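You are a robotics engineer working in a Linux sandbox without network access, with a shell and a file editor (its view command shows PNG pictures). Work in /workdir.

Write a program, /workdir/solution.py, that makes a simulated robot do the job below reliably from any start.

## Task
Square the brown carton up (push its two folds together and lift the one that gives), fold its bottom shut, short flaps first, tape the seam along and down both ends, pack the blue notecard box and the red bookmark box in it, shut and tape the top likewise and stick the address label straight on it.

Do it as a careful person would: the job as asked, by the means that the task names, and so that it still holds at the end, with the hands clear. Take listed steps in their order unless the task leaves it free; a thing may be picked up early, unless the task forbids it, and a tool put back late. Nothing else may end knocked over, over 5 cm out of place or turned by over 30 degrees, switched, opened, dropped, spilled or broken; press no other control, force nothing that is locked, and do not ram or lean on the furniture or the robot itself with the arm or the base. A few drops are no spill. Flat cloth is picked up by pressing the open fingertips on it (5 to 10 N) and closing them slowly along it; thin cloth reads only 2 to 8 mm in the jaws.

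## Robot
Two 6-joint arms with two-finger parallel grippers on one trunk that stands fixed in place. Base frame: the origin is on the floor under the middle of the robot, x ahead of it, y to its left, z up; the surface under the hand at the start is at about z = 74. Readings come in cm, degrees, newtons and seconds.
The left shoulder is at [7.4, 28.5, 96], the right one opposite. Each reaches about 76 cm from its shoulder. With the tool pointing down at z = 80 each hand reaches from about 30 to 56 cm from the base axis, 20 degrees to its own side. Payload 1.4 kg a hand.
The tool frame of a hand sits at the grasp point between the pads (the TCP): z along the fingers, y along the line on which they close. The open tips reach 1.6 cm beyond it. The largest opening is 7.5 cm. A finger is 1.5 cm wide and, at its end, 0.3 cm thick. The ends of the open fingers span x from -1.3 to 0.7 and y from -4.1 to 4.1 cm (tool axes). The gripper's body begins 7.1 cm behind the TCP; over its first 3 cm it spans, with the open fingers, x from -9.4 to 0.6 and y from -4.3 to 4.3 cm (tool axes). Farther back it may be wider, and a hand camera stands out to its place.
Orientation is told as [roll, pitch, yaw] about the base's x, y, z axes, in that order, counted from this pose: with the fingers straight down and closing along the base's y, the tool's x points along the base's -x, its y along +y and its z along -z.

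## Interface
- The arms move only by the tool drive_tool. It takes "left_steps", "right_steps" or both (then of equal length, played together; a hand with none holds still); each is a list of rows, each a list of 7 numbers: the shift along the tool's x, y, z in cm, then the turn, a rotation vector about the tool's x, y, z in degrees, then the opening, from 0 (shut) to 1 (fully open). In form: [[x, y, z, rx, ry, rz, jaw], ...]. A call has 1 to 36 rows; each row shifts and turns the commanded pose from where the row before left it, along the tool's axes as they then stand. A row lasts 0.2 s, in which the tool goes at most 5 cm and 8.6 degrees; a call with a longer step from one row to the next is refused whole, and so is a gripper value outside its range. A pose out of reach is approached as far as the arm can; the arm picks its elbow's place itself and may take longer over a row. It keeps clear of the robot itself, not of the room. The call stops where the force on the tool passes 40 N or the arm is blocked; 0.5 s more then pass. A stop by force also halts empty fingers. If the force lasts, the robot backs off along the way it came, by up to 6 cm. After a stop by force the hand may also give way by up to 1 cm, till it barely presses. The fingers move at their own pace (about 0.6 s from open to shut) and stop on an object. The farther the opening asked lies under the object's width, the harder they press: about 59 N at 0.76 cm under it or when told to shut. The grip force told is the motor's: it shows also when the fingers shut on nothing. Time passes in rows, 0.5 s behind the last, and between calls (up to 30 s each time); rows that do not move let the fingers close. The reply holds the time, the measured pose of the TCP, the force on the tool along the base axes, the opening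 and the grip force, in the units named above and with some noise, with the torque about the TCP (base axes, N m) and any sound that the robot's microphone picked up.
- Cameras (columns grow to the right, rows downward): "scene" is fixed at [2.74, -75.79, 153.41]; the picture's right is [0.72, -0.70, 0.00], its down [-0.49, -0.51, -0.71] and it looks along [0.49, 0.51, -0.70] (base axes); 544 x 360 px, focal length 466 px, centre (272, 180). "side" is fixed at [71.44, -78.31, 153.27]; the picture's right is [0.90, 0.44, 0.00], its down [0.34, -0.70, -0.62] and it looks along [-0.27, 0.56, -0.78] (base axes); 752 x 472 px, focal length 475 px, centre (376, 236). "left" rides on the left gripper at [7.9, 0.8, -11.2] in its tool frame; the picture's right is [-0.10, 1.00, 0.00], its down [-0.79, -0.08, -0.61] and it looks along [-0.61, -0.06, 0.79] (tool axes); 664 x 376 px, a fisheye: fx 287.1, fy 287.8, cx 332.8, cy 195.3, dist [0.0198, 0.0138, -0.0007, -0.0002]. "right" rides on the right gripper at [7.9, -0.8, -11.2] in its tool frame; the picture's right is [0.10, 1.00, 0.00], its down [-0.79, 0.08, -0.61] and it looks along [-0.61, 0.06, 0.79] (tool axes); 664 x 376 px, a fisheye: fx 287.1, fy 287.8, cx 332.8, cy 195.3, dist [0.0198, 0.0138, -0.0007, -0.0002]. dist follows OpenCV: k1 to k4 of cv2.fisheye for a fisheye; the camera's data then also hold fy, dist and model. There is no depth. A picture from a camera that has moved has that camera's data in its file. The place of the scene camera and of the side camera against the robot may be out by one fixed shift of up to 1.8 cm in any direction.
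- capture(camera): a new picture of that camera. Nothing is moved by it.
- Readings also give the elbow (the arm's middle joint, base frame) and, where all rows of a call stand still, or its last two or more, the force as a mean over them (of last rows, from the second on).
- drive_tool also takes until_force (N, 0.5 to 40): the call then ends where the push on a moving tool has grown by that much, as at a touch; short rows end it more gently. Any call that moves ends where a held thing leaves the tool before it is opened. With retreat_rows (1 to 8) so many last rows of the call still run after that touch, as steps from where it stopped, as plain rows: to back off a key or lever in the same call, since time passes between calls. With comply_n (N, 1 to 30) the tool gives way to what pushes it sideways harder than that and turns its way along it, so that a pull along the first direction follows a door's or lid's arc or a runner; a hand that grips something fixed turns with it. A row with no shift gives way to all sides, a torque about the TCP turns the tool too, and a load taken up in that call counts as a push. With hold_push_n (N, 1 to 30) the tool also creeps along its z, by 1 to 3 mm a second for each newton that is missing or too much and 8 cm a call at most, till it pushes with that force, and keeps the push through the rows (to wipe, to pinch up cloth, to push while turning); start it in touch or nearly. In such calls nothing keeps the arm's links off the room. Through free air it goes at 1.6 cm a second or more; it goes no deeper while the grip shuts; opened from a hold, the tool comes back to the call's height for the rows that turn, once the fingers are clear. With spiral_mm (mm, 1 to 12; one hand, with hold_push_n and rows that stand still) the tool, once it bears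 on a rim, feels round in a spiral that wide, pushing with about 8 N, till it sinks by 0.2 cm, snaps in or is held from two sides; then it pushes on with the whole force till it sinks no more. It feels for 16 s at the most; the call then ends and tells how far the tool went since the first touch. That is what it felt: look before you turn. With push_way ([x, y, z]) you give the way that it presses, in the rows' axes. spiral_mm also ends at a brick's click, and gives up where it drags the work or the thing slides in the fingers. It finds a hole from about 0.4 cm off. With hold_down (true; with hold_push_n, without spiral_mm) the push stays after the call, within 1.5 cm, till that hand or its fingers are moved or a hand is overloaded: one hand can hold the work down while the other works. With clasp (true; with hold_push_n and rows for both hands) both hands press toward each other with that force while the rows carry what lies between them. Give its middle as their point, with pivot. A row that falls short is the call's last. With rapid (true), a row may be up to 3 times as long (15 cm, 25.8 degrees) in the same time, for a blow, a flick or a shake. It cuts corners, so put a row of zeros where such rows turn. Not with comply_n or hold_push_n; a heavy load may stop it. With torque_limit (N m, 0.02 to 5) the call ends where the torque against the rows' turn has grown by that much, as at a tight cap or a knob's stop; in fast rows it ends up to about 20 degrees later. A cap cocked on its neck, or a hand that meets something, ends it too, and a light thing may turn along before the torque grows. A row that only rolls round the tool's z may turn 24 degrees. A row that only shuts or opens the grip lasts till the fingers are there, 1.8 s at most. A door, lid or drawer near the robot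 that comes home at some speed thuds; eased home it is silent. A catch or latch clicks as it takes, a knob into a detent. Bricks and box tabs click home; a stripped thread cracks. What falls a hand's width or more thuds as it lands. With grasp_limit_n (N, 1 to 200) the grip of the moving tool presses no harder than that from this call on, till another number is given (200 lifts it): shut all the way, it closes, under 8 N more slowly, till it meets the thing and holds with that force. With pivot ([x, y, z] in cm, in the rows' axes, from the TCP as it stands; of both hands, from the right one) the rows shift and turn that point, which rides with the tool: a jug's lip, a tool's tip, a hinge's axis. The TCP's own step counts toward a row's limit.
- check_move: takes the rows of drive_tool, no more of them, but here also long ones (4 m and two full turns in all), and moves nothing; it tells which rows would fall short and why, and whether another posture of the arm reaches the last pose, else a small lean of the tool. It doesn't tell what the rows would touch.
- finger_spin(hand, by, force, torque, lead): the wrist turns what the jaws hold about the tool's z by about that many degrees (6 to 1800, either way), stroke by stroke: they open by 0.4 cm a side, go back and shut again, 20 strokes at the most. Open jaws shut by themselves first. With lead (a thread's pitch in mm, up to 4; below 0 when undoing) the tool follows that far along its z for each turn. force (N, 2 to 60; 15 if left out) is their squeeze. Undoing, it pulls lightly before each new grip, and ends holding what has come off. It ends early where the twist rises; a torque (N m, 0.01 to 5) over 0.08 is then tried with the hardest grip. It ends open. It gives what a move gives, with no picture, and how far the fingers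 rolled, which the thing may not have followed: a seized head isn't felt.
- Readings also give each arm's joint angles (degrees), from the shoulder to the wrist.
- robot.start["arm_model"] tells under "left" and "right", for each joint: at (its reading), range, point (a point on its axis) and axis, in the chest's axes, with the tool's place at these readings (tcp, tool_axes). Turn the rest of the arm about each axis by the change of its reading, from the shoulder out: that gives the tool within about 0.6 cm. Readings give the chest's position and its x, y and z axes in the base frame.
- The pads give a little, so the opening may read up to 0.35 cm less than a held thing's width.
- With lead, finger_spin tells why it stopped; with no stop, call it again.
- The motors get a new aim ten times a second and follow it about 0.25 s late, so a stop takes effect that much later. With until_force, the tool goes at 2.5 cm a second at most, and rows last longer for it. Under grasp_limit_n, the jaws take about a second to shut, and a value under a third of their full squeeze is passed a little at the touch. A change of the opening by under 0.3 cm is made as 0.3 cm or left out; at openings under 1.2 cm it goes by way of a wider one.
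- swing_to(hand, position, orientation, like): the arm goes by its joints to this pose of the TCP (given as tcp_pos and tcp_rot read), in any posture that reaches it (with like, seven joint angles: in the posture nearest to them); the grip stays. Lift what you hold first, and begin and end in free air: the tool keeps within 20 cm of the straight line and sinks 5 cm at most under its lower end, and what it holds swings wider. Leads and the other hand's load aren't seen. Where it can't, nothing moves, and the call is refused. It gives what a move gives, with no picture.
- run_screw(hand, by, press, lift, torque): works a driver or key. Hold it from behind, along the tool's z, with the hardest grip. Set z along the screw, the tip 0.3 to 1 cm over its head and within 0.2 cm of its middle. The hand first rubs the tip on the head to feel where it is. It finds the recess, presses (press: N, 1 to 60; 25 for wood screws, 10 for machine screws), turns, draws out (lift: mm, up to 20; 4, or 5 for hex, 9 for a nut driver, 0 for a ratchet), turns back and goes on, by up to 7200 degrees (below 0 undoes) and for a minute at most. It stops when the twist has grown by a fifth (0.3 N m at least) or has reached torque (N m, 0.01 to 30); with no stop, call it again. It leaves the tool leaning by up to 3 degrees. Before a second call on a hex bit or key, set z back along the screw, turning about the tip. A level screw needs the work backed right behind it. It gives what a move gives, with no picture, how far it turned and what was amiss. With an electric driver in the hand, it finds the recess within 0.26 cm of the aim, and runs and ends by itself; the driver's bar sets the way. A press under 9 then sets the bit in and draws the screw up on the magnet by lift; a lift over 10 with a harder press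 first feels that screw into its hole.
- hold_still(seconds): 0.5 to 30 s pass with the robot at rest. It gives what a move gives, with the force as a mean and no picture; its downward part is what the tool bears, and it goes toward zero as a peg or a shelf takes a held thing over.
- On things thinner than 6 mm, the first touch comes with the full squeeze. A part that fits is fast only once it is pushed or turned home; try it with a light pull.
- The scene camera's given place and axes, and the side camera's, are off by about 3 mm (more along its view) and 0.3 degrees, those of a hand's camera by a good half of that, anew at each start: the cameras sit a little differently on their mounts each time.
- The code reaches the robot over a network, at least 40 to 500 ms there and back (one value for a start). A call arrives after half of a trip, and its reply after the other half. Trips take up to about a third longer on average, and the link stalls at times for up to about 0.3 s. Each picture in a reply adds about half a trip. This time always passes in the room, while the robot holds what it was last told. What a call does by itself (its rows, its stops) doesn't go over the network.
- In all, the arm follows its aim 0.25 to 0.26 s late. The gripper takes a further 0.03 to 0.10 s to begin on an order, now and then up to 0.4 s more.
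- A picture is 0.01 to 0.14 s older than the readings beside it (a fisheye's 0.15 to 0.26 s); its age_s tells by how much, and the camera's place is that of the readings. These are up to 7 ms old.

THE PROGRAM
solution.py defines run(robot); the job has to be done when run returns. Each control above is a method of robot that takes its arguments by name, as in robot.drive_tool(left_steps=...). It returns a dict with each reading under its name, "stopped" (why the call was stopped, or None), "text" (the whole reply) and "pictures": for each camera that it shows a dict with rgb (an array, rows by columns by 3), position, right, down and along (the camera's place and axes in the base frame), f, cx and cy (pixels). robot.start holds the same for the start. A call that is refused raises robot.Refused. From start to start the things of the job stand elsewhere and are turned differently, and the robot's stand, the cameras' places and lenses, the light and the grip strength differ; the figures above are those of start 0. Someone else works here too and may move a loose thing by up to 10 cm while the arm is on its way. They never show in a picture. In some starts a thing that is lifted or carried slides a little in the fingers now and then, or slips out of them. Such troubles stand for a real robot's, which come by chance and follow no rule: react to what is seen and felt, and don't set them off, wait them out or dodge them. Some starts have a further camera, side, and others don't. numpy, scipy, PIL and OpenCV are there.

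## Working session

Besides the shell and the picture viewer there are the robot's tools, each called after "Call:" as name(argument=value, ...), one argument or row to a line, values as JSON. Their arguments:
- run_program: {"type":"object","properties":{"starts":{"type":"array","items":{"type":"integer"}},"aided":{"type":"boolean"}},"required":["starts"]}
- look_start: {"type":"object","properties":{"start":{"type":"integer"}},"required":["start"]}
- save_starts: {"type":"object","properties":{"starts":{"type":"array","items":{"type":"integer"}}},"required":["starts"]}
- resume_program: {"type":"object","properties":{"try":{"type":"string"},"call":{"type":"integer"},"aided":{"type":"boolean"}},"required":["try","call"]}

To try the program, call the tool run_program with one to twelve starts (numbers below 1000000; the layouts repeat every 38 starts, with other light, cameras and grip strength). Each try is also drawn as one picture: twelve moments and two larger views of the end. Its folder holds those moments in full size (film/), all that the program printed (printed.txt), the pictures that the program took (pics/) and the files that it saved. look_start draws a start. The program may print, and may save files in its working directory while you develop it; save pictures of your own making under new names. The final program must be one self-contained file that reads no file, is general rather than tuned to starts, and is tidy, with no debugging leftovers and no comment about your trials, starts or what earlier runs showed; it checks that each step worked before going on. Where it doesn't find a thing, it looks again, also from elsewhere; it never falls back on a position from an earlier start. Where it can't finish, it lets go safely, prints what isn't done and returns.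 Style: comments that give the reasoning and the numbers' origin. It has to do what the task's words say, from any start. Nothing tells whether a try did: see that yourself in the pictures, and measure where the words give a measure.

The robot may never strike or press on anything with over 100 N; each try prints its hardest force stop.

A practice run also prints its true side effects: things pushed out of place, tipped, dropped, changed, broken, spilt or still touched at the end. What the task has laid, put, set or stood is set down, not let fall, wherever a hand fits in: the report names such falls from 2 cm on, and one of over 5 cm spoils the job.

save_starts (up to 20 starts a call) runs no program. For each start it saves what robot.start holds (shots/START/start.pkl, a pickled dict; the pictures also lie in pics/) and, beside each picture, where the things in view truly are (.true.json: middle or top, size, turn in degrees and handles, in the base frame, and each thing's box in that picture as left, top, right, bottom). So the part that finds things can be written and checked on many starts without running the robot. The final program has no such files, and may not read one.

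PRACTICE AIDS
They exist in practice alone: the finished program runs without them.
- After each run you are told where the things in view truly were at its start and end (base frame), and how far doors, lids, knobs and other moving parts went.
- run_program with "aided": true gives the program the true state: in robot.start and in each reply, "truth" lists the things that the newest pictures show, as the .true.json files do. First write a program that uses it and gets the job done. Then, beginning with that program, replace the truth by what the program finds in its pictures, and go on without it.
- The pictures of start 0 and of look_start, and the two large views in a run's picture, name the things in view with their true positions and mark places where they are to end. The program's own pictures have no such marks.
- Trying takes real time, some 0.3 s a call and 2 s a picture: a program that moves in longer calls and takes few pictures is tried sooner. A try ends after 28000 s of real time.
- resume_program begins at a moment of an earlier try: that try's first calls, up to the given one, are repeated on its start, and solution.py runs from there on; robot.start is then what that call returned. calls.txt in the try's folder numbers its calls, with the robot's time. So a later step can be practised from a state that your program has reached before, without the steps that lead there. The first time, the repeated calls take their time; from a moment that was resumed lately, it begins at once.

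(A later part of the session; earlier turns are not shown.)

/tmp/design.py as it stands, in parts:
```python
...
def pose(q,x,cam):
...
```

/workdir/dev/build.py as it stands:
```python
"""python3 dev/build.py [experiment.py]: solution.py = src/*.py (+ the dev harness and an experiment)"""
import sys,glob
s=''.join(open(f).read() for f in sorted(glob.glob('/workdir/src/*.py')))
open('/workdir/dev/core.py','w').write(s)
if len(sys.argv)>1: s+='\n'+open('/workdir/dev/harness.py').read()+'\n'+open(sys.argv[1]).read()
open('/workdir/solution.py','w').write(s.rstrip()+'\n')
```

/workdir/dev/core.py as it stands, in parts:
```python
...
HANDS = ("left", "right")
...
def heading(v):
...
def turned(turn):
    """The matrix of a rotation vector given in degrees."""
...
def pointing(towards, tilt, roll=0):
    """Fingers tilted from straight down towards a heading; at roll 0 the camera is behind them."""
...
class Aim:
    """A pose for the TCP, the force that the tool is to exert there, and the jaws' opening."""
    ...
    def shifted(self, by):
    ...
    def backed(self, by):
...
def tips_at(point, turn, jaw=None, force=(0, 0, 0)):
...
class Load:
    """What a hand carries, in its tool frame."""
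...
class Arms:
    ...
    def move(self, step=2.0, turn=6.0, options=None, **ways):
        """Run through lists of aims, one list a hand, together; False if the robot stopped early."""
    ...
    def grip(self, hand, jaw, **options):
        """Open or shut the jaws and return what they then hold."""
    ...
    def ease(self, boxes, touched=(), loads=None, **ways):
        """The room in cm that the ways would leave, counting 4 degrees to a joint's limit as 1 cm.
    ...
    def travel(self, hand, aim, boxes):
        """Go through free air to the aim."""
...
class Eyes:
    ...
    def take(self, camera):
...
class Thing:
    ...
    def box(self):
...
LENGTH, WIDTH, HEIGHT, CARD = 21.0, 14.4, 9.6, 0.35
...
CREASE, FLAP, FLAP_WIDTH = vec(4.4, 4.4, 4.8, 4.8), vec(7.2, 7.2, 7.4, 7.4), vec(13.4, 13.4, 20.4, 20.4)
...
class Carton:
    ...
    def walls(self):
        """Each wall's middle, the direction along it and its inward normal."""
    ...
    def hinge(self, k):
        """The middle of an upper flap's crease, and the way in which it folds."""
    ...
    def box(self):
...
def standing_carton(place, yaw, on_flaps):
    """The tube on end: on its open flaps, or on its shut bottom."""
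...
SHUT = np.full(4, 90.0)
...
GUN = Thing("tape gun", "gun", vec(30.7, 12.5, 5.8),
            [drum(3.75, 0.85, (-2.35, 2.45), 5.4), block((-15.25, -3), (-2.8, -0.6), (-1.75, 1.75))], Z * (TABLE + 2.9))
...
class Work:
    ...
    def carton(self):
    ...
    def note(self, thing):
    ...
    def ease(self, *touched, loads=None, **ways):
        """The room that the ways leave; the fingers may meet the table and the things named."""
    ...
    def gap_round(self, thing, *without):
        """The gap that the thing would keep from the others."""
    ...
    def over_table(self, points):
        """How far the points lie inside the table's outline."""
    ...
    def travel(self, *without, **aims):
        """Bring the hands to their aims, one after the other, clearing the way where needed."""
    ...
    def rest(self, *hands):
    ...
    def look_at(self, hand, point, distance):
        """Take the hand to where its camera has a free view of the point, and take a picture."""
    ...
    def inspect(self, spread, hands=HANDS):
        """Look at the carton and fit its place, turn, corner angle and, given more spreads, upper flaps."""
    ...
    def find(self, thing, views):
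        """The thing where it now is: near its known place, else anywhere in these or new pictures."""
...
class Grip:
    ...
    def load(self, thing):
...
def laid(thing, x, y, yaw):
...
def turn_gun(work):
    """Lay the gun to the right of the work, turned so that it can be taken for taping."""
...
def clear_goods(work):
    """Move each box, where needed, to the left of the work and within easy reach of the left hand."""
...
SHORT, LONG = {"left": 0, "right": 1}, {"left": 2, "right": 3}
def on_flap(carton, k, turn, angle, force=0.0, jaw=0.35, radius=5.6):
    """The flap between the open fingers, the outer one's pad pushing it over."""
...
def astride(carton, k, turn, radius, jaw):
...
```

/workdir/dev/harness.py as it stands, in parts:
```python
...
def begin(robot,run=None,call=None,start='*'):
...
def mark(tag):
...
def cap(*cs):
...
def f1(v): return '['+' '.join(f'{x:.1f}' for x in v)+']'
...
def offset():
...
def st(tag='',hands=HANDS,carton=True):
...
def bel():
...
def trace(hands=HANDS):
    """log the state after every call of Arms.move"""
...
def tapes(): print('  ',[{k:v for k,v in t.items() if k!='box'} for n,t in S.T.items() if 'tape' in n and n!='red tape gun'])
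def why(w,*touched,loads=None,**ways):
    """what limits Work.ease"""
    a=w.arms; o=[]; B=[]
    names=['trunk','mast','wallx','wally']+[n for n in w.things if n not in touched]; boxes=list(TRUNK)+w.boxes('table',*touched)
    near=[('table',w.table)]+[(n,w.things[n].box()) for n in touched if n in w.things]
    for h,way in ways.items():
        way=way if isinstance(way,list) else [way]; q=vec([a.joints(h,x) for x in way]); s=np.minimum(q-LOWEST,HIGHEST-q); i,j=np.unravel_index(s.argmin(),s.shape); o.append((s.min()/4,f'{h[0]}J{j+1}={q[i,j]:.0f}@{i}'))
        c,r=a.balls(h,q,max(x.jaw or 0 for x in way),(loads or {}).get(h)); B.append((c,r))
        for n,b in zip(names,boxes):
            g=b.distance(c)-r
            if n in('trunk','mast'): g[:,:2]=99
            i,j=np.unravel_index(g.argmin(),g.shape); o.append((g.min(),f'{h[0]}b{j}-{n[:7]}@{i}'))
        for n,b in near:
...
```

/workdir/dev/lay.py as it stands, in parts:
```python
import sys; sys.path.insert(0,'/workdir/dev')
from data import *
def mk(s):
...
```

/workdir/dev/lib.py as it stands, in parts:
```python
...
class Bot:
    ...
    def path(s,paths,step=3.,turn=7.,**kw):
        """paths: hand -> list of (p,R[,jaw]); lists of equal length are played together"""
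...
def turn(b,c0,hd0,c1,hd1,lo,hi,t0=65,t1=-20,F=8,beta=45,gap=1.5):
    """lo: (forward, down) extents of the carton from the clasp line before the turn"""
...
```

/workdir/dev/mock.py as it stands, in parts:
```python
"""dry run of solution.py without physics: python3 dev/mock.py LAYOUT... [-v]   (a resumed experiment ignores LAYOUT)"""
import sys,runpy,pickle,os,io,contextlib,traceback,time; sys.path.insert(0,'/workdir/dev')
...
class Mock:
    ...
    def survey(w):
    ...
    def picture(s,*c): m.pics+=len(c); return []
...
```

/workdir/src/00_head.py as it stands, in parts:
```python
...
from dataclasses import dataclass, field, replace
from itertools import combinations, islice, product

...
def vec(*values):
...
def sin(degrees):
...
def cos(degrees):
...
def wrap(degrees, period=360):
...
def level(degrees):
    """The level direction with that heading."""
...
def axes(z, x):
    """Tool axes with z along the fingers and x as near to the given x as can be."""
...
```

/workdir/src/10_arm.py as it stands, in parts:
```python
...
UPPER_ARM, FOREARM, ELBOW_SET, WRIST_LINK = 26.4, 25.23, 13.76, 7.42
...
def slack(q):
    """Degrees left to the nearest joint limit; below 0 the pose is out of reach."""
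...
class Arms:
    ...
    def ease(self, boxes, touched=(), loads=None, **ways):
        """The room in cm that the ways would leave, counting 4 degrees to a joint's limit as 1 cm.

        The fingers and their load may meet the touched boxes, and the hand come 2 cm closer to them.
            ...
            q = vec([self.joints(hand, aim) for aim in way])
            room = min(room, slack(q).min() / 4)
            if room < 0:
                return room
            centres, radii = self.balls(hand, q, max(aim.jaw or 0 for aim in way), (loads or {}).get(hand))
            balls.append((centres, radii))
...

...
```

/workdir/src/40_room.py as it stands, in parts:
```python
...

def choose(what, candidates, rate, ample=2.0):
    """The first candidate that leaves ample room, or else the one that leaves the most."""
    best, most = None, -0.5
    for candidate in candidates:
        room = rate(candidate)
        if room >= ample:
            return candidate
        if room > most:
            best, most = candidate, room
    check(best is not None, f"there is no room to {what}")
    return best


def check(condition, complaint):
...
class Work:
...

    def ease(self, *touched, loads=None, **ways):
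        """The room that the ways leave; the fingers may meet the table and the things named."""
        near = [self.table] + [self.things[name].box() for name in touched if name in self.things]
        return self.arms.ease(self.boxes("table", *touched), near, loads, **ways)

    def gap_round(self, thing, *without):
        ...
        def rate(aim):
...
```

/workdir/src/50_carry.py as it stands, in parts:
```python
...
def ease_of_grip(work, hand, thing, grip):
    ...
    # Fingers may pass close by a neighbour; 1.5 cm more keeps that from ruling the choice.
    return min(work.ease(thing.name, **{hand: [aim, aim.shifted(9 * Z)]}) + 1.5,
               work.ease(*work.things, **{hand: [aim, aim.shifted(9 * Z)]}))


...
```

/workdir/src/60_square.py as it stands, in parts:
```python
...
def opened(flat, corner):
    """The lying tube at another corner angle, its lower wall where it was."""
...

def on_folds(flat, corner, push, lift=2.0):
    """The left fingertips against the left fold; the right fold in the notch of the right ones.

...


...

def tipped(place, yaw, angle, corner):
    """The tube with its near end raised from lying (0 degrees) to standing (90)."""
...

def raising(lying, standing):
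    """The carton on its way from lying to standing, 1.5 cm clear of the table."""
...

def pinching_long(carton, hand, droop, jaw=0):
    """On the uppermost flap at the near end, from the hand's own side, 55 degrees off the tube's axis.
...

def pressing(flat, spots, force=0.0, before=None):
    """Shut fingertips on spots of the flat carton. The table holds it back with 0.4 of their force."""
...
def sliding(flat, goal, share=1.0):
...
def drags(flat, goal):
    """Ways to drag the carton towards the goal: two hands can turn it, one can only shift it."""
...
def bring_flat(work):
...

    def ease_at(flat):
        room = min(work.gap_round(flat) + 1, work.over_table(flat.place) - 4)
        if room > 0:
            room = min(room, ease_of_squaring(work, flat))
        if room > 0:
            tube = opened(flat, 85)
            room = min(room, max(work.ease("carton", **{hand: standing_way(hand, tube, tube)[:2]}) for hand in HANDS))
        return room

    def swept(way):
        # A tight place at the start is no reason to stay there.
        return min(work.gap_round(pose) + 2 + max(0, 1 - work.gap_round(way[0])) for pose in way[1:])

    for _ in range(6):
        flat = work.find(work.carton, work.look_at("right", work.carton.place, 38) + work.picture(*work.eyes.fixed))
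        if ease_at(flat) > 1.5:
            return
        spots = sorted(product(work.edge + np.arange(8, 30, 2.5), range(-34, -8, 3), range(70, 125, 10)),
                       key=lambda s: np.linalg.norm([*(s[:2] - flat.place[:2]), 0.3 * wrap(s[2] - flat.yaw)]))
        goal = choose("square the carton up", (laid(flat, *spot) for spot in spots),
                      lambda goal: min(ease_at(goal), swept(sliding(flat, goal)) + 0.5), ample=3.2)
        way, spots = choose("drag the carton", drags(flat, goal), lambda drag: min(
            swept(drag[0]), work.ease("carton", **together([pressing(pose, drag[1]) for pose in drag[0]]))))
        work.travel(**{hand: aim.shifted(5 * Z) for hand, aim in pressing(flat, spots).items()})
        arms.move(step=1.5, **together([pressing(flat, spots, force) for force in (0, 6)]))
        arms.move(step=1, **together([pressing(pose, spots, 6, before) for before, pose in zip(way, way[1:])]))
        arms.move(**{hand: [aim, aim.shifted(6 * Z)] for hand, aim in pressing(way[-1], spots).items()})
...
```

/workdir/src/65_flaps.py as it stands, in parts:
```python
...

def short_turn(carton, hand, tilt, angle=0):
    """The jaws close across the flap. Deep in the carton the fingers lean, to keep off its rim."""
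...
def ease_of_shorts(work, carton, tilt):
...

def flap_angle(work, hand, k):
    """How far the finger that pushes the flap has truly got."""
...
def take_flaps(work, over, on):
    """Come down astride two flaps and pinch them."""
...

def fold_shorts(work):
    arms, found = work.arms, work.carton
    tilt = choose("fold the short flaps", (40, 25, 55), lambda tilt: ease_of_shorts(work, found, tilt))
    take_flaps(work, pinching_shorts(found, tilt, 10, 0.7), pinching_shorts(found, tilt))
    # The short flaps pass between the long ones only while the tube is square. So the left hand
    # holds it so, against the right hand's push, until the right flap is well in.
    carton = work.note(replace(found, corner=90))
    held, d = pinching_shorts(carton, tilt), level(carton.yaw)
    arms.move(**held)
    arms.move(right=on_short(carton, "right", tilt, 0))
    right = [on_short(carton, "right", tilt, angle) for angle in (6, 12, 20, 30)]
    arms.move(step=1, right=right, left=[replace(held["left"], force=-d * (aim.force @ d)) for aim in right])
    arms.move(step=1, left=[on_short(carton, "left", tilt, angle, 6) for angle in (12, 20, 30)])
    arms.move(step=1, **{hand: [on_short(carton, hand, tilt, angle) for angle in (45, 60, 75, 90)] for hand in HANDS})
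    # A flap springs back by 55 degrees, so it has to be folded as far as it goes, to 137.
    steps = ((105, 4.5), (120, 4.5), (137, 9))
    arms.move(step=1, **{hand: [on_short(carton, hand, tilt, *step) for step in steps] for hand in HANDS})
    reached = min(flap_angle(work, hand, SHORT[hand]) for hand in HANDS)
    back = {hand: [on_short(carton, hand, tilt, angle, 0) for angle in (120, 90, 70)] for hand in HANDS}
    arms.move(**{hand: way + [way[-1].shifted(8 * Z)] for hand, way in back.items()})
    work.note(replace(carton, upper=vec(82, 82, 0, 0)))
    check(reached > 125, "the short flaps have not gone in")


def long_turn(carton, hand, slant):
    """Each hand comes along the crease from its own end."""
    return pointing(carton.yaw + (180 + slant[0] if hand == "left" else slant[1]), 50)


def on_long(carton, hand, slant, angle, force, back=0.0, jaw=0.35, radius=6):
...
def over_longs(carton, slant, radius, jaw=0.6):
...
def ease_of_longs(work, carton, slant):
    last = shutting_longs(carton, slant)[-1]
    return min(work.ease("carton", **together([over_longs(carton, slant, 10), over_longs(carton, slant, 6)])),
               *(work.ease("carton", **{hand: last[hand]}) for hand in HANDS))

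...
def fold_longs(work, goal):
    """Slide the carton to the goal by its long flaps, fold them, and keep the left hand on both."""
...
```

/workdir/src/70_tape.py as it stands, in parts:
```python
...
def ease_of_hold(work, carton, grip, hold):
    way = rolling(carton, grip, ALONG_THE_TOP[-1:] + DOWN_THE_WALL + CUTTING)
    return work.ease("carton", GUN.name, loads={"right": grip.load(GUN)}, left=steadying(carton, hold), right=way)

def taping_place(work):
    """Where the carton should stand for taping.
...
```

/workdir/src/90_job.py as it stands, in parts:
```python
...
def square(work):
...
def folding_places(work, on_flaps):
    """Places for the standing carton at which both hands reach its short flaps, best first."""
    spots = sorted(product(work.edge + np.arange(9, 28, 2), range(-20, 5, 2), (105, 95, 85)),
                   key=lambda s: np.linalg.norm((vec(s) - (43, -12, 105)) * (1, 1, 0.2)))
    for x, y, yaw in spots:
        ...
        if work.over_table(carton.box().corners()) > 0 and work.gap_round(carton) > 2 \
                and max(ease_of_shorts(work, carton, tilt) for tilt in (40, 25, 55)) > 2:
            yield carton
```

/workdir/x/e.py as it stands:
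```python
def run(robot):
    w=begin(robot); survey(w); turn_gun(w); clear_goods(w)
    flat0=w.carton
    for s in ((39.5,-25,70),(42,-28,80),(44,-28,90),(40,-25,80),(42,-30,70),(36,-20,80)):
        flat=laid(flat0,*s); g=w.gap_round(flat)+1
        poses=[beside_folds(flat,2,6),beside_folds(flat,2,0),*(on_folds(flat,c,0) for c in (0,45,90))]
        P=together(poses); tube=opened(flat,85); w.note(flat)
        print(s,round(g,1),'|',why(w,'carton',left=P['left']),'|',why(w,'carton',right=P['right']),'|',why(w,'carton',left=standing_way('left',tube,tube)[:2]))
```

```bash
cd /workdir; ls runs | tr '\n' ' '; for r in 037 040 041; do echo "--- $r"; sed -n '/^def run/,$p' runs/${r}_*/solution.py | cut -c1-260; done
```

```text
002_start1 004_start33 005_start33 006_start33 007_start33 008_start33 009_start33 010_start33 011_start33 012_start33 013_start33 014_start29 015_start29 016_start21 017_start21 018_start21 019_start21 020_start21 021_start21 022_start17 023_start17 024_start17 025_start21 026_start21 027_start21 028_start17 029_start17 030_start21 031_start21 032_start21 033_start21 034_start21 035_start21 036_start21 037_start21 038_start21 039_start21 040_start21 041_start21 042_start21 043_start21 044_start21 045_start21 046_start21 047_start21 048_start21 049_start21 050_start21 051_start21 052_start21 053_start17 053_start21 053_start33 054_start10 054_start14 054_start18 054_start20 054_start37 054_start5 055_start18 056_start18 --- 037
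def run(robot):
    a=begin(robot,36); st('')
    c,d,n,u=tframe(); n=np.cross(d,Z); sg={'left':-1,'right':1}
    H={h:hinge(h+' bottom flap') for h in HANDS}; L=a.aim['left']
    def on(h,phi,lean,jaw,r=5.5,side=0,F=0):
        i=d*sg[h]
        R=turned(np.cross(Z,i)*lean)@pointing(heading(d)-90,40); e=i*cos(lean)-Z*sin(lean)
        A=tips_at(H[h]+r*(i*sin(phi)+Z*cos(phi))+side*e,R,jaw,F*(i*cos(phi)-Z*sin(phi))); A.contact=TIP-side*e@R
        return A
    a.move(right=on('right',0,0,.4,side=1.3)); st('open')
    F=2
    for phi in(5,10,20,30,45,60,75,90,80,70,60,50,40,30,60,90,105,120,135,145,125,110,90,70):
        up=len(sys.argv)>=0 and (not 'prev' in dir() or phi>prev); prev=phi
        for k in range(3 if up else 1):
            if not up: F=0
            R=on('right',phi,np.interp(phi,[0,100],[0,-20]),np.interp(phi,[0,30],[.4,.6]),side=np.interp(phi,[0,30],[1.3,2.05]),F=F)
            a.move(step=1.,right=R,left=replace(L,force=-level(heading(d))*(R.force@d)))
            lag=phi-ang('right bottom flap')
            if lag<4 or F>11: break
            F+=min(2,lag*.15)
        st(f'{phi} F={F:.1f} {f1(push("right"))}',hands='right')
        if phi in(135,): cap('right','side')
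    cap('right','side')
--- 040
def run(robot):
    a=begin(robot,39); st('')
    a.move(**{h:a.aim[h].shifted(Z*7) for h in HANDS})
    c,d,n,u=tframe(); n=np.cross(d,Z); I={'left':n,'right':-n}; H={'right':hinge('back bottom flap'),'left':hinge('front bottom flap')}
    W=things()+[Box(c,turned(Z*heading(d)),vec(11,7.6,12.2))]
    def lo(h,phi,F,jaw=.35,r=6):
        s=1 if h=='right' else -1
        return fold(H[h],I[h],pointing(heading(d*s)-(25 if s>0 else 0),50),phi,jaw,F,r)
    def over(h): return replace(lo(h,0,0,0,r=10),jaw=.6,contact=TIP)
    for h in HANDS: a.travel(h,over(h),W)
    a.move(**{h:over(h).shifted(-Z*4) for h in HANDS}); a.move(**{h:lo(h,0,0) for h in HANDS}); st('L0')
    for p,F in((8,6),(12,9),(18,10),(25,11),(30,12),(35,14),(35,16)):
        a.move(step=1,**{h:lo(h,p,F) for h in HANDS}); st(f'L{p} {f1(push("left"))} {f1(push("right"))}',())
        if ang('front bottom flap')>32: break
    cap('side','left','right')
--- 041
def run(robot):
    a=begin(robot,40); st(''); S.T.setdefault('red tape gun',{'centre':[54.5,-47.6,76.9],'yaw':10,'size':[31,13,5.8]})
    c,d,n,u=tframe(); n=np.cross(d,Z); I={'left':n,'right':-n}; H={'right':hinge('back bottom flap'),'left':hinge('front bottom flap')}
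    def lo(h,phi,F,jaw=.35,r=6,s0=0):
        s=1 if h=='right' else -1
        return fold(H[h]-d*s*s0,I[h],pointing(heading(d*s)-(25 if s>0 else 0),50),phi,jaw,F,r)
    for pl,pr,F,j,s0 in((50,65,7,.35,1),(55,80,6,0,2),(70,90,6,0,3),(90,90,5,0,3)):
        a.move(step=1,left=lo('left',pl,F,s0=s0),right=lo('right',pr,F,j,5,s0)); st(f'L{pl} {f1(push("left"))} {f1(push("right"))}',())
    mid=(H['left']+H['right'])/2+Z*.3
    def hold(F,s=3): return tips_at(mid+d*s,pointing(heading(-d),50),.35,-Z*F)
    a.move(step=1,left=hold(10),right=lo('right',90,0,0,5,3)); st('hold')
    a.move(right=a.aim['right'].backed(6))
    for F in(10,7,5,3,10): a.move(step=1,left=hold(F)); st(f'F{F} {f1(push("left"))}','left')
    cap('side','scene'); h='right'
    t=S.T['red tape gun']; G=turned(Z*t['yaw']); P=vec(*t['centre'][:2],76.7)+G@vec(14.3,-5.15,0)
    W=things()+[Box(c-Z*3.5,turned(Z*heading(d)),vec(11,7.6,9))]
    gp,gR=lib.grip(0,20,20.5); g=Aim(P+G@gp,G@gR,.7)
    a.travel(h,g.shifted(Z*10),W); a.move(right=g); a.grip(h,0); g.jaw=0; a.load[h]=gunload(gp,gR); a.move(right=g.shifted(Z*4),step=1)
    G2=turned(Z*55); p2=vec(38,-55,76.7); g=Aim(p2,G2@gR,0)
    a.move(right=[g.shifted(Z*4)]); a.move(right=g,step=1); a.load[h]=Load(); a.grip(h,.7); a.move(right=a.aim[h].shifted(Z*10))
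    g=Aim(p2+G2@(GP-gp),G2@GR,.7); W=things(['red tape gun'])+W[-1:]+[on_table(p2+level(55)*6,55,(31,13,6))]
    a.travel(h,g.shifted(Z*10),W); a.move(right=g); a.grip(h,0); g.jaw=0; a.load[h]=gunload(GP,GR); a.move(right=g.shifted(Z*8),step=1); cap('side','scene'); glog(); st()
    for hd in(95,):
      for s,z,l in((-11.6,-5,-5),(-11.6,1.1,0),(0,1.1,30),(11.6,1.1,55),(11.6,-5,55),(11.6,-5,20)):
        q=a.joints(h,gaim(mid+d*s+Z*z,lib.gunR(d,l))); print(s,z,l,q.round(),round(slack(q)),a.clearance(h,q,[]).round(1))
```

```bash
cd /workdir; cat > /tmp/t1.py <<'E'
import sys; sys.path.insert(0,'/workdir/dev')
from lay import *
w=mk(18)
w.things={}
def sturn(carton,hand,tilt,roll,lean0,angle=0):
    inward = carton.hinge(SHORT[hand])[1]
    lean = turned(np.cross(Z, inward) * np.interp(angle, (0, 100), (lean0, -20)))
    return lean @ pointing(heading(inward) + (90 if hand == "left" else -90), tilt, roll)
def way(c,h,*s):
    return [astride(c,SHORT[h],sturn(c,h,*s),10,.7)]+[on_flap(c,SHORT[h],sturn(c,h,*s,a),a) for a in (0,45,90,137)]
for onf in (True,False):
 for yaw in (90,110,128):
  for y in (-22,-16,-10):
    o=[]
    for x in (38,43,48):
        c=standing_carton((x,y),yaw,onf); w.note(c); t=''
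        for h in HANDS:
            r=sorted(((w.ease('carton',**{h:way(c,h,*v)}),v) for v in product((55,40,25,10,-10,-25),(0,180),(0,-20))),reverse=True)
            t+=f" {r[0][0]:.1f}{r[0][1]}".replace(', ',',')
        o.append(f"x{x}:{t}")
    print(int(onf),yaw,y,' | '.join(o))
E
python3 /tmp/t1.py
```

```text
1 90 -22 x38: 0.2(55,180,-20) -0.7(10,0,0) | x43: -0.3(40,0,0) -0.7(10,0,0) | x48: -0.3(40,0,0) -0.7(10,0,0)
1 90 -16 x38: -0.0(25,0,0) -0.7(10,0,0) | x43: -0.4(10,0,-20) -0.7(10,0,0) | x48: -0.3(10,0,-20) -0.7(10,0,-20)
1 90 -10 x38: -0.7(10,0,-20) -0.7(10,0,0) | x43: -0.7(10,0,-20) -0.7(10,0,0) | x48: -0.6(25,0,0) -0.7(10,0,-20)
1 110 -22 x38: 1.6(55,180,-20) -0.7(10,0,0) | x43: -0.0(40,180,-20) -0.7(10,0,0) | x48: -0.3(55,180,-20) -1.2(25,0,0)
1 110 -16 x38: 1.6(55,180,0) -0.1(10,0,-20) | x43: 1.6(55,180,0) -0.7(10,0,0) | x48: 1.6(55,180,0) -1.2(25,0,0)
1 110 -10 x38: 1.6(55,180,0) -0.7(10,0,0) | x43: 1.6(55,180,0) -0.5(10,0,0) | x48: 1.6(55,180,0) -1.2(25,0,0)
1 128 -22 x38: -0.3(25,0,-20) -0.0(25,0,-20) | x43: -0.3(10,0,-20) -1.2(25,0,0) | x48: -0.3(10,180,-20) -1.2(25,0,0)
1 128 -16 x38: -0.0(40,180,-20) -0.7(10,0,0) | x43: -0.3(40,180,-20) -0.9(25,0,-20) | x48: -0.3(40,180,-20) -1.2(25,0,0)
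1 128 -10 x38: 0.3(55,180,-20) -0.7(10,0,0) | x43: 1.6(55,180,-20) -1.2(25,0,0) | x48: 1.6(55,180,-20) -1.2(25,0,0)
0 90 -22 x38: 0.2(55,180,-20) -0.1(-10,0,-20) | x43: -0.3(25,0,0) -0.7(10,0,0) | x48: -0.3(40,0,0) -0.7(10,0,0)
0 90 -16 x38: -0.4(40,180,-20) -0.7(10,0,0) | x43: -0.7(10,0,-20) -0.7(10,0,0) | x48: -0.3(25,0,0) -0.7(10,0,0)
0 90 -10 x38: -0.7(10,0,0) -0.7(10,0,0) | x43: -0.7(10,0,0) -0.6(-10,0,-20) | x48: -0.7(10,0,-20) -0.7(10,0,0)
0 110 -22 x38: 0.4(55,180,-20) -0.2(-10,0,0) | x43: 1.6(55,180,-20) -0.7(10,0,0) | x48: -0.0(40,180,-20) -0.7(10,0,0)
0 110 -16 x38: 0.4(55,180,0) -0.6(-10,0,0) | x43: 1.6(55,180,0) -0.7(10,0,0) | x48: 1.6(55,180,0) -0.7(10,0,0)
0 110 -10 x38: 0.4(55,180,0) -0.7(10,0,0) | x43: 1.6(55,180,0) -0.7(10,0,0) | x48: 1.6(55,180,0) -0.7(10,0,0)
0 128 -22 x38: -0.3(40,0,-20) -0.1(10,0,-20) | x43: -0.3(40,0,-20) -0.7(10,0,0) | x48: -0.3(40,180,-20) -1.2(25,0,0)
0 128 -16 x38: -0.0(10,0,0) -0.7(10,0,0) | x43: -0.0(40,180,-20) -0.7(10,0,0) | x48: -0.3(55,180,-20) -1.2(25,0,0)
0 128 -10 x38: 1.0(55,180,-20) -0.7(10,0,0) | x43: 1.6(55,180,-20) -0.7(10,0,0) | x48: 1.6(55,180,-20) -1.2(25,0,0)
```

```bash
cd /workdir; python3 - <<'E'
import re
p='src/40_room.py'; s=open(p).read()
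s=s.replace('''def choose(what, candidates, rate, ample=2.0):
    """The first candidate that leaves ample room, or else the one that leaves the most."""
    best, most = None, -0.5
    for candidate in candidates:
        room = rate(candidate)
        if room >= ample:
            return candidate
        if room > most:
            best, most = candidate, room
    check(best is not None, f"there is no room to {what}")
    return best
''','''def roomiest(candidates, rate, ample=2.0):
    """The first candidate that leaves ample room, or else the one that leaves the most, and that room."""
    best, most = None, -np.inf
    for candidate in candidates:
        room = rate(candidate)
        if room > most:
            best, most = candidate, room
        if room >= ample:
            break
    return best, most


def choose(what, candidates, rate, ample=2.0):
    best, room = roomiest(candidates, rate, ample)
    # The balls and boxes are a little larger than what they stand for.
    check(room > -1, f"there is no room to {what}")
    return best
''')
s=s.replace('''    def ease(self, *touched, loads=None, **ways):
        """The room that the ways leave; the fingers may meet the table and the things named."""
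        near = [self.table] + [self.things[name].box() for name in touched if name in self.things]
        return self.arms.ease(self.boxes("table", *touched), near, loads, **ways)
''','''    def ease(self, *touched, loads=None, without=(), **ways):
        """The room that the ways leave; the fingers may meet the table and the things given."""
        boxes = self.boxes("table", *without, *(thing.name for thing in touched))
        return self.arms.ease(boxes, [self.table, *(thing.box() for thing in touched)], loads, **ways)
''')
open(p,'w').write(s)
p='src/10_arm.py'; s=open(p).read()
s=s.replace('''            if room < 0:
                return room
''','''            if room < 0:
                return room - 5
''')
open(p,'w').write(s)
p='src/50_carry.py'; s=open(p).read()
s=s.replace("work.ease(thing.name, **","work.ease(thing, **").replace("work.ease(*work.things, **","work.ease(*{**work.things, thing.name: thing}.values(), **")
open(p,'w').write(s)
p='dev/harness.py'; s=open(p).read()
s=s.replace("def why(w,*touched,loads=None,**ways):","def why(w,*T,loads=None,without=(),**ways):").replace("    a=w.arms; o=[]; B=[]\n","    a=w.arms; o=[]; B=[]; touched=[t.name for t in T]+list(without)\n").replace("[(n,w.things[n].box()) for n in touched if n in w.things]","[(t.name,t.box()) for t in T]")
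open(p,'w').write(s)
p='dev/mock.py'; s=open(p).read()
open(p,'w').write(s)
E
sed -i 's/w.ease(.carton.,/w.ease(replace(c,upper=SHUT),/' /tmp/t1.py; python3 dev/build.py x/e.py; python3 /tmp/t1.py
```

```text
1 90 -22 x38: 4.1(25,0,-20) 4.1(25,0,0) | x43: 2.9(40,0,-20) 4.1(25,0,0) | x48: 2.9(40,0,-20) 4.1(25,0,0)
1 90 -16 x38: 4.1(25,0,-20) 4.1(25,0,0) | x43: 4.1(25,0,-20) 4.1(25,0,0) | x48: 4.1(25,0,-20) 4.1(25,0,0)
1 90 -10 x38: 4.7(10,0,-20) 4.1(25,0,0) | x43: 4.1(25,0,-20) 4.1(25,0,0) | x48: 4.1(25,0,-20) 4.1(25,0,0)
1 110 -22 x38: 4.1(25,0,-20) 4.1(25,0,0) | x43: 2.9(40,0,-20) 4.1(25,0,0) | x48: -5.3(55,180,-20) 4.1(25,0,0)
1 110 -16 x38: 4.7(10,0,-20) 4.1(25,0,0) | x43: 4.3(10,0,-20) 4.1(25,0,0) | x48: 4.1(25,0,-20) 4.1(25,0,0)
1 110 -10 x38: 4.7(10,0,-20) 4.1(25,0,0) | x43: 4.7(10,0,-20) 4.1(25,0,0) | x48: 4.1(25,0,-20) 4.1(25,0,0)
1 128 -22 x38: 4.1(-25,180,-20) 4.1(25,0,0) | x43: -5.3(10,0,-20) 4.1(25,0,0) | x48: -5.3(10,180,-20) 2.9(40,0,0)
1 128 -16 x38: 4.7(10,0,-20) 4.1(25,0,0) | x43: 4.5(10,0,-20) 4.1(25,0,0) | x48: 2.4(25,0,-20) 2.9(40,0,0)
1 128 -10 x38: 4.7(10,0,-20) 4.1(25,0,0) | x43: 4.7(10,0,-20) 4.1(25,0,0) | x48: 4.7(10,0,-20) 2.9(40,0,0)
0 90 -22 x38: 4.7(10,0,-20) 4.7(10,0,0) | x43: 4.1(25,0,-20) 4.7(10,0,0) | x48: 2.9(40,0,-20) 4.6(10,0,0)
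0 90 -16 x38: 4.7(10,0,-20) 4.7(10,0,0) | x43: 4.7(10,0,-20) 4.7(10,0,0) | x48: 4.1(25,0,-20) 4.7(10,0,-20)
0 90 -10 x38: 4.7(10,0,-20) 4.7(10,0,0) | x43: 4.7(10,0,-20) 4.7(10,0,0) | x48: 4.7(10,0,-20) 4.7(10,0,-20)
0 110 -22 x38: 4.7(10,0,-20) 4.7(10,0,0) | x43: 4.1(25,0,-20) 4.7(10,0,0) | x48: 2.9(40,0,-20) 4.1(25,0,0)
0 110 -16 x38: 4.7(10,0,-20) 4.7(10,0,0) | x43: 4.7(10,0,-20) 4.7(10,0,0) | x48: 4.7(10,0,-20) 4.1(25,0,0)
0 110 -10 x38: 4.7(10,0,-20) 4.7(10,0,0) | x43: 4.7(10,0,-20) 4.6(10,0,0) | x48: 4.7(10,0,-20) 4.1(25,0,0)
0 128 -22 x38: 4.7(10,0,-20) 4.7(10,0,0) | x43: 4.7(-10,180,-20) 4.1(25,0,0) | x48: -5.3(40,180,-20) 4.1(25,0,0)
0 128 -16 x38: 4.7(-10,180,-20) 4.7(10,0,0) | x43: 4.7(-10,180,-20) 4.1(25,0,0) | x48: 4.7(10,0,-20) 4.1(25,0,0)
0 128 -10 x38: 4.7(10,0,-20) 4.7(10,0,0) | x43: 4.7(-10,180,-20) 4.1(25,0,0) | x48: 4.7(10,0,-20) 4.1(25,0,0)
```

```bash
cd /workdir; python3 - <<'E'
p='src/60_square.py'; s=open(p).read()
a=s.index('def on_folds'); b=s.index('def tipped')
s=s[:a]+'''# Ways to hold the hands at the folds: the slant against the carton's length, and the roll.
AT_FOLDS = {"left": list(product((180, 155, 205), (-90, 90))), "right": list(product((-20, 0, 20), (90, -90)))}


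def on_fold(flat, hand, style, corner, push=0.0, lift=2.0):
    """The left fingertips against the left fold; the right fold in the notch of the right ones.

    The right hand pushes along the short wall, which keeps the fold in the notch, and lifts it with
    the 2 N that the four creases take.
    """
    d, lower = level(flat.yaw), flat.walls()[0][3]
    out, onwards = Z * sin(corner) - d * cos(corner), Z * cos(corner) + d * sin(corner)
    force, (slant, roll) = lift * onwards - push * out, style
    if hand == "left":
        return tips_at(lower + d * LENGTH / 2, pointing(flat.yaw + slant, 33, roll), 0,
                       -d * (force @ d) - (2 + 0.1 * push) * Z)
    tilt = np.interp(corner, (30, 70, 90, 120), (35, 52, 45, 30))
    return tips_at(lower - d * LENGTH / 2 + (WIDTH - 0.1) * out, pointing(flat.yaw + slant, tilt, roll), 0.13, force)


def together(poses):
    """From a list of both hands' aims to each hand's list."""
    return {hand: [pose[hand] for pose in poses] for hand in poses[0]}


def beside_fold(flat, hand, style, height):
    aim = on_fold(flat, hand, style, 0)
    return Aim(aim.place + level(flat.yaw) * (2 if hand == "left" else -2) + height * Z, aim.turn, aim.jaw)


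def ease_at_fold(work, flat, hand, style):
    way = [beside_fold(flat, hand, style, height) for height in (0, 5)]
    way += [on_fold(flat, hand, style, corner) for corner in ((45, 90, 115, 140) if hand == "right" else ())]
    return min(work.ease(flat, **{hand: way}), work.over_table(way[0].tip) - 1)


def square_up(work, push):
    arms, flat = work.arms, work.carton
    styles = {hand: choose("square the carton up", AT_FOLDS[hand],
                           lambda style: ease_at_fold(work, flat, hand, style)) for hand in HANDS}

    def ways(steps, hands=HANDS):
        return {hand: [on_fold(flat, hand, styles[hand], *step) for step in steps] for hand in hands}

    work.travel(**{hand: beside_fold(flat, hand, styles[hand], 5) for hand in HANDS})
    # The tips slide up to the folds on the table, so that they meet both layers.
    arms.move(step=1.5, **{hand: replace(beside_fold(flat, hand, styles[hand], -0.1), force=-2 * Z) for hand in HANDS})
    arms.move(step=0.7, **ways([(0, 2, -2), (0, 12, -2)]))
    # The flat carton buckles at about 14 N, and then takes less and less.
    arms.move(step=0.8, turn=3, **ways([(3, 12, 0), (7, push, 0.5), (15, push, 1), (25, 11, 2), (40, 8, 2),
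                                        (55, 6, 2), (70, 5, 2), (90, 5, 1.5)]))
    work.note(opened(flat, 90))
    arms.move(left=beside_fold(flat, "left", styles["left"], 2))
    work.rest("left")
    # The creases spring back by about 50 degrees, so the tube is leant over as far as it goes.
    arms.move(step=0.8, turn=3, **ways([(100, 5, 1.5), (115, 5, 1.5), (128, 4, 1.5), (140, 3, 1.5), (130, 1, 0),
                                        (115, 0, 0), (100, 0, 0)], ["right"]))
    arms.move(right=arms.aim["right"].shifted(5 * Z))
    work.note(opened(flat, 85))


'''+s[b:]
a=s.index('def pinching_long'); b=s.index('def pressing')
s=s[:a]+'''# Ways to pinch a flap for raising: the hand, its slant off the tube's axis, its droop, and how far
# along the flap it goes towards its own side.
PINCHES = [("left", 55, 20, 0), ("left", 55, 35, 5), ("left", 70, 35, 5), ("right", 55, 20, 0)]


def pinching_long(carton, pinch, lying, jaw=0):
    """On the uppermost flap at the near end, from the hand's own side.

    As far as the tube is lying, the fingers droop against the flap, to keep the hand off the trunk.
    """
    (hand, slant, droop, along), (d, n, u) = pinch, carton.turn.T
    side, droop = d if hand == "left" else -d, lying * droop
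    point = carton.walls()[0][2] - (CREASE[2] + FLAP[2] - 2.5) * u + along * side
    return tips_at(point, axes((u * cos(droop) - n * sin(droop)) * cos(slant) - side * sin(slant), side), jaw)


def taking_long(lying, pinch):
    on = pinching_long(lying, pinch, 1, 0.5)
    return [on.shifted(1.5 * Z - 5 * lying.turn[:, 2]), on]


def standing_way(pinch, lying, standing):
    """Aims for: the open fingers off the flap, on it, the raising, setting down, drawing off."""
    poses = raising(lying, standing)
    way = [pinching_long(pose, pinch, k) for pose, k in zip(poses, np.linspace(1, 0, len(poses)))]
    last = way[-1].shifted(-1.7 * Z)
    return [*taking_long(lying, pinch), *way, last, replace(last, jaw=0.5).backed(6)]


def stand_up(work, places):
    """Raise the lying tube by a long flap and stand it at the first of the places that suits."""
    arms, lying = work.arms, work.carton

    def rate(candidate):
        standing, pinch = candidate
        return min(work.ease(without=["carton"], **{pinch[0]: standing_way(pinch, lying, standing)}),
                   *(work.gap_round(pose) + 1.5 for pose in raising(lying, standing)[1:]))

    standing, pinch = choose("stand the carton up", ((place, pinch) for place in places for pinch in PINCHES), rate)
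    hand, (off, on, *way, down, away) = pinch[0], standing_way(pinch, lying, standing)
    work.travel(**{hand: off})
    arms.move(**{hand: on})
    check(0.05 < arms.grip(hand, 0) < 1, "the fingers have missed the flap")
    arms.load[hand] = Load(1.0, (lying.place - on.place) @ on.turn)
    arms.move(turn=5, **{hand: way})
    arms.move(step=1, **{hand: down})
    arms.load[hand] = Load()
    arms.grip(hand, 0.5)
    arms.move(**{hand: away})
    # The lower long wall is now the near one.
    work.note(replace(standing, corner=180 - lying.corner))


'''+s[b:]
a=s.index('    def ease_at(flat):'); b=s.index('        work.travel(**{hand: aim.shifted(5 * Z) for hand, aim in pressing')
s=s[:a]+'''    def ease_at(flat):
        tube, room = opened(flat, 85), min(work.gap_round(flat) + 1.5, work.over_table(flat.place) - 4)
        tests = [(AT_FOLDS[hand], partial(ease_at_fold, work, flat, hand)) for hand in HANDS]
        tests += [(PINCHES, lambda pinch: work.ease(tube, **{pinch[0]: taking_long(tube, pinch)}))]
        for styles, rate in tests:
            if room > 0:
                room = min(room, roomiest(styles, rate, ample=3)[1])
        return room

    def swept(way):
        # A tight place at the start is no reason to stay there.
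        return min(work.gap_round(pose) + 2 + max(0, 1 - work.gap_round(way[0])) for pose in way[1:])

    for _ in range(6):
        flat = work.find(work.carton, work.look_at("right", work.carton.place, 38) + work.picture(*work.eyes.fixed))
        if ease_at(flat) > 1.5:
            return
        spots = sorted(product(work.edge + np.arange(8, 30, 2.5), range(-34, -8, 3), range(60, 125, 10)),
                       key=lambda s: np.linalg.norm([*(s[:2] - flat.place[:2]), 0.3 * wrap(s[2] - flat.yaw)]))
        goal, room = roomiest((laid(flat, *spot) for spot in spots),
                              lambda goal: min(ease_at(goal), swept(sliding(flat, goal)) + 0.5), ample=3)
        if ease_at(flat) > room - 0.8:
            return
        way, spots = choose("drag the carton", drags(flat, goal), lambda drag: min(
            swept(drag[0]), work.ease(flat, **together([pressing(pose, drag[1]) for pose in drag[0]]))))
'''+s[b:]
open(p,'w').write(s)
p='src/00_head.py'; s=open(p).read()
s=s.replace("from itertools import","from functools import partial\nfrom itertools import"); open(p,'w').write(s)

p='src/65_flaps.py'; s=open(p).read()
a=s.index('def short_turn'); b=s.index('def flap_angle')
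s=s[:a]+'''# Ways to hold a hand at a short flap: its tilt along the crease and, for reach, its lean inwards.
AT_SHORTS = [(25, 0), (10, 0), (40, 0), (25, 10), (25, 20), (10, 20), (40, 20)]


def short_turn(carton, hand, style, angle=0):
    """The jaws close across the flap. Deep in the carton the fingers lean, to keep off its rim."""
    inward = carton.hinge(SHORT[hand])[1]
    lean = turned(np.cross(inward, Z) * np.interp(angle, (0, 100), (style[1], 20)))
    return lean @ pointing(heading(inward) + (90 if hand == "left" else -90), style[0])


def on_short(carton, hand, style, angle, force=None):
    # A short flap gives at 6 N; past 100 degrees less of the push is lost to friction.
    force = np.interp(angle, (0, 12, 60, 100), (0, 6, 6, 4.5)) if force is None else force
    return on_flap(carton, SHORT[hand], short_turn(carton, hand, style, angle), angle, force)


def over_short(carton, hand, style, radius=5.2, jaw=0):
    return astride(carton, SHORT[hand], short_turn(carton, hand, style), radius, jaw)


def short_style(work, carton, hand):
    """The best way for that hand to fold its short flap, and the room that it leaves."""
    def rate(style):
        way = [over_short(carton, hand, style, 10, 0.7)] + [on_short(carton, hand, style, a) for a in (0, 45, 90, 137)]
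        return work.ease(replace(carton, upper=SHUT), **{hand: way})

    return roomiest(AT_SHORTS, rate)


'''+s[b:]
a=s.index('def fold_shorts'); b=s.index('def long_turn')
s=s[:a]+'''def fold_shorts(work):
    arms, found = work.arms, work.carton
    styles = {hand: short_style(work, found, hand)[0] for hand in HANDS}

    def pinching(carton, *how):
        return {hand: over_short(carton, hand, styles[hand], *how) for hand in HANDS}

    def folding(steps, hands=HANDS):
        return {hand: [on_short(carton, hand, styles[hand], *step) for step in steps] for hand in hands}

    take_flaps(work, pinching(found, 10, 0.7), pinching(found))
    # The short flaps pass between the long ones only while the tube is square. So the left hand
    # holds it so, against the right hand's push, until the right flap is well in.
    carton = work.note(replace(found, corner=90))
    held, d = pinching(carton), level(carton.yaw)
    arms.move(**held)
    arms.move(**folding([[0]], ["right"]))
    right = folding([[6], [12], [20], [30]])["right"]
    arms.move(step=1, right=right, left=[replace(held["left"], force=-d * (aim.force @ d)) for aim in right])
    arms.move(step=1, **folding([(12, 6), (20, 6), (30, 6)], ["left"]))
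    # A flap springs back by 55 degrees, so it has to be folded as far as it goes, to 137.
    arms.move(step=1, **folding([[45], [60], [75], [90], [105], [120], (137, 9)]))
    reached = min(flap_angle(work, hand, SHORT[hand]) for hand in HANDS)
    arms.move(**{hand: way + [way[-1].shifted(8 * Z)] for hand, way in folding([(120, 0), (90, 0), (70, 0)]).items()})
    work.note(replace(carton, upper=vec(82, 82, 0, 0)))
    check(reached > 125, "the short flaps have not gone in")


'''+s[b:]
s=s.replace('''    return min(work.ease("carton", **together([over_longs(carton, slant, 10), over_longs(carton, slant, 6)])),
               *(work.ease("carton", **{hand: last[hand]}) for hand in HANDS))''','''    body = replace(carton, upper=SHUT)
    return min(work.ease(body, **together([over_longs(carton, slant, 10), over_longs(carton, slant, 6)])),
               *(work.ease(body, **{hand: last[hand]}) for hand in HANDS))''')
open(p,'w').write(s)
p='src/70_tape.py'; s=open(p).read()
s=s.replace('work.ease("carton", GUN.name, loads','work.ease(replace(carton, upper=SHUT), without=[GUN.name], loads'); open(p,'w').write(s)
p='src/90_job.py'; s=open(p).read()
s=s.replace("max(ease_of_shorts(work, carton, tilt) for tilt in (40, 25, 55)) > 2","min(short_style(work, carton, hand)[1] for hand in HANDS) > 2")
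s=s.replace("range(-20, 5, 2), (105, 95, 85))","range(-24, 5, 2), (120, 110, 100, 90))").replace("(43, -12, 105)","(42, -14, 120)")
open(p,'w').write(s)
E
cat > x/e.py <<'E'
def run(robot):
    w=begin(robot); survey(w); offset(); mark('surveyed')
    turn_gun(w); clear_goods(w); mark('goods'); trace()
    square(w); bel(); st(); mark('squared')
    stand_up(w,folding_places(w,True)); print('>',f1(w.carton.place),round(w.carton.yaw)); w.inspect((1,1,4,5)); bel(); st(); mark('stood')
    fold_shorts(w); w.inspect((1,1,4,3,8,8,3,3)); bel(); st(); mark('shorts')
    g=taping_place(w); print('>',f1(g.place),round(g.yaw)); fold_longs(w,g); cap('scene'); bel(); st(); mark('longs')
E
python3 dev/build.py x/e.py; (python3 dev/mock.py $(seq 0 18) > /tmp/m1.txt & python3 dev/mock.py $(seq 19 37) > /tmp/m2.txt; wait); cat /tmp/m1.txt /tmp/m2.txt | cut -c1-230
```

```text
0 ok 84c 814r 21p 18s square the carton up=1.3/0s stand the carton up=0.5/3s > [39.0 -14.0 86.2] 120 > [42.0 -17.0 86.2] 128
1 Failed the flat carton does not come to where it can be squared up @run:1873>square:1730>bring_flat:1497 42c 339r 19p 1s
2 ok 59c 611r 16p 3s > [41.0 -14.0 86.2] 120 > [44.0 -15.0 86.2] 128
3 Failed the left hand cannot reach [ 32. -20. 102.] @run:1875>fold_shorts:1588>move:1848>move:329>command_for:312 60c 557r 16p 13s stand the carton up=1.1/6s look=0.9/0s > [33.0 -24.0 86.2] 90
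4 Failed the flat carton does not come to where it can be squared up @run:1873>square:1730>bring_flat:1497 52c 408r 20p 37s
5 ok 73c 720r 20p 9s > [45.0 -14.0 86.2] 110 > [46.0 -11.0 86.2] 134
6 Failed the left hand cannot reach [ 39. -10. 102.] @run:1875>fold_shorts:1588>move:1848>move:329>command_for:312 60c 586r 16p 7s > [42.0 -14.0 86.2] 120
7 Failed the left hand cannot reach [ 40. -14. 102.] @run:1875>fold_shorts:1588>move:1848>move:329>command_for:312 61c 651r 16p 16s > [42.0 -18.0 86.2] 100
8 Failed the left hand cannot reach [ 39. -10. 102.] @run:1875>fold_shorts:1588>move:1848>move:329>command_for:312 60c 579r 16p 8s > [42.0 -14.0 86.2] 120
9 Failed the left hand cannot reach [ 39. -10. 102.] @run:1875>fold_shorts:1588>move:1848>move:329>command_for:312 70c 635r 17p 7s > [42.0 -14.0 86.2] 120
10 Failed the left hand cannot reach [ 39. -10. 102.] @run:1875>fold_shorts:1588>move:1848>move:329>command_for:312 59c 596r 16p 7s > [42.0 -14.0 86.2] 120
11 Failed the left hand cannot reach [ 39. -10. 102.] @run:1875>fold_shorts:1588>move:1848>move:329>command_for:312 60c 609r 16p 7s > [42.0 -14.0 86.2] 120
12 ok 74c 714r 20p 5s > [45.0 -14.0 86.2] 110 > [46.0 -11.0 86.2] 134
13 Failed there is no room to move the tape gun @run:1872>turn_gun:1273>shift:1255>pick:1201>plan:1249>choose:953>check:959 2c 39r 0p 0s
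14 Failed the left hand cannot reach [ 39. -10. 102.] @run:1875>fold_shorts:1588>move:1848>move:329>command_for:312 59c 567r 16p 4s > [42.0 -14.0 86.2] 120
15 Failed the left hand cannot reach [ 39. -10. 102.] @run:1875>fold_shorts:1588>move:1848>move:329>command_for:312 60c 580r 16p 7s > [42.0 -14.0 86.2] 120
16 Failed the left hand cannot reach [ 37. -14. 103.] @run:1875>fold_shorts:1588>move:1848>move:329>command_for:312 77c 776r 20p 23s stand the carton up=1.8/8s > [40.0 -18.0 86.2] 120
17 ok 75c 728r 20p 8s > [41.0 -14.0 86.2] 120 > [44.0 -15.0 86.2] 128
18 Failed the left hand cannot reach [ 39. -10. 102.] @run:1875>fold_shorts:1588>move:1848>move:329>command_for:312 60c 609r 16p 5s > [42.0 -14.0 86.2] 120
19 Failed the left hand cannot reach [ 39. -10. 102.] @run:1875>fold_shorts:1588>move:1848>move:329>command_for:312 59c 585r 16p 3s > [42.0 -14.0 86.2] 120
20 Failed the left hand cannot reach [ 39. -10. 102.] @run:1875>fold_shorts:1588>move:1848>move:329>command_for:312 71c 715r 17p 8s > [42.0 -14.0 86.2] 120
21 ok 63c 656r 19p 4s > [45.0 -14.0 86.2] 110 > [46.0 -11.0 86.2] 134
22 ok 86c 801r 21p 4s > [41.0 -14.0 86.2] 120 > [44.0 -15.0 86.2] 128
23 Failed the left hand cannot reach [ 39. -10. 102.] @run:1875>fold_shorts:1588>move:1848>move:329>command_for:312 60c 598r 16p 8s > [42.0 -14.0 86.2] 120
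24 ok 84c 763r 21p 6s > [45.0 -14.0 86.2] 110 > [46.0 -11.0 86.2] 134
25 ok 84c 817r 21p 9s > [45.0 -14.0 86.2] 110 > [46.0 -11.0 86.2] 134
26 ok 81c 810r 23p 22s drag the carton=1.2/0s stand the carton up=1.8/7s > [41.0 -14.0 86.2] 120 > [44.0 -15.0 86.2] 128
27 Failed the left hand cannot reach [ 44. -14. 103.] @run:1875>fold_shorts:1588>move:1848>move:329>command_for:312 76c 738r 20p 16s square the carton up=0.4/0s > [45.0 -18.0 86.2] 100
28 Failed the left hand cannot reach [ 37. -20.  95.] @run:1875>fold_shorts:1586>move:1848>move:329>command_for:312 71c 654r 17p 18s stand the carton up=1.3/4s > [39.0 -24.0 86.2] 110
29 Failed the flat carton does not come to where it can be squared up @run:1873>square:1730>bring_flat:1497 58c 473r 20p 40s
30 Failed the left hand cannot reach [ 39. -10. 102.] @run:1875>fold_shorts:1588>move:1848>move:329>command_for:312 70c 639r 17p 7s > [42.0 -14.0 86.2] 120
31 Failed there is no room to move the blue notecard box @run:1872>clear_goods:1294>shift:1255>pick:1201>plan:1249>choose:953>check:959 12c 100r 1p 0s
32 Failed there is no room to stand the carton up @run:1874>stand_up:1420>choose:953>check:959 39c 397r 12p 13s square the carton up=0.5/0s
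33 Failed the left hand cannot reach [ 39. -10. 102.] @run:1875>fold_shorts:1588>move:1848>move:329>command_for:312 60c 599r 16p 7s > [42.0 -14.0 86.2] 120
34 Failed there is no room to move the red bookmark box @run:1872>clear_goods:1294>shift:1255>pick:1201>plan:1249>choose:953>check:959 12c 101r 1p 0s
35 Failed the left hand cannot reach [ 39. -10. 102.] @run:1875>fold_shorts:1588>move:1848>move:329>command_for:312 60c 607r 16p 13s stand the carton up=1.9/6s > [42.0 -14.0 86.2] 120
36 ok 85c 792r 21p 16s stand the carton up=1.8/7s > [39.0 -14.0 86.2] 120 > [44.0 -15.0 86.2] 128
37 Failed the flat carton does not come to where it can be squared up @run:1873>square:1730>bring_flat:1497 52c 419r 20p 39s
```

```bash
cd /workdir; python3 - <<'E'
p='src/10_arm.py'; s=open(p).read()
s=s.replace('''            room = min(room, slack(q).min() / 4)
''','''            unreached = (UPPER_ARM + FOREARM) * (1 - cos((q[:, 2].min() - ELBOW_SET) / 2))
            room = min(room, slack(q).min() / 4, 2 * unreached)
''')
s=s.replace('''"""The room in cm that the ways would leave, counting 4 degrees to a joint's limit as 1 cm.
''','''"""The room in cm that the ways would leave; 4 degrees of a joint or 0.5 cm of reach count as 1.
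''')
open(p,'w').write(s)
p='src/65_flaps.py'; s=open(p).read()
s=s.replace('''    arms.move(**{hand: way + [way[-1].shifted(8 * Z)] for hand, way in folding([(120, 0), (90, 0), (70, 0)]).items()})
''','''    arms.move(**{hand: way + [over_short(carton, hand, styles[hand], 10, 0.35)]
                 for hand, way in folding([(120, 0), (90, 0), (60, 0)]).items()})
''')
open(p,'w').write(s)
E
cat > x/e.py <<'E'
def run(robot):
    w=begin(robot,55,82); trace()
    square(w); bel(); st(); mark('squared')
    stand_up(w,folding_places(w,True)); print('>',f1(w.carton.place),round(w.carton.yaw)); w.inspect((1,1,4,5)); bel(); st(); mark('stood')
    fold_shorts(w); w.inspect((1,1,4,3,8,8,3,3)); bel(); st(); mark('shorts')
    g=taping_place(w); print('>',f1(g.place),round(g.yaw)); fold_longs(w,g); cap('scene'); bel(); st(); mark('longs')
E
python3 dev/build.py x/e.py; python3 dev/mock.py 18
```

```text
18 ok 53c 591r 18p 5s > [42.0 -14.0 86.2] 120 > [42.0 -15.0 86.2] 128
```

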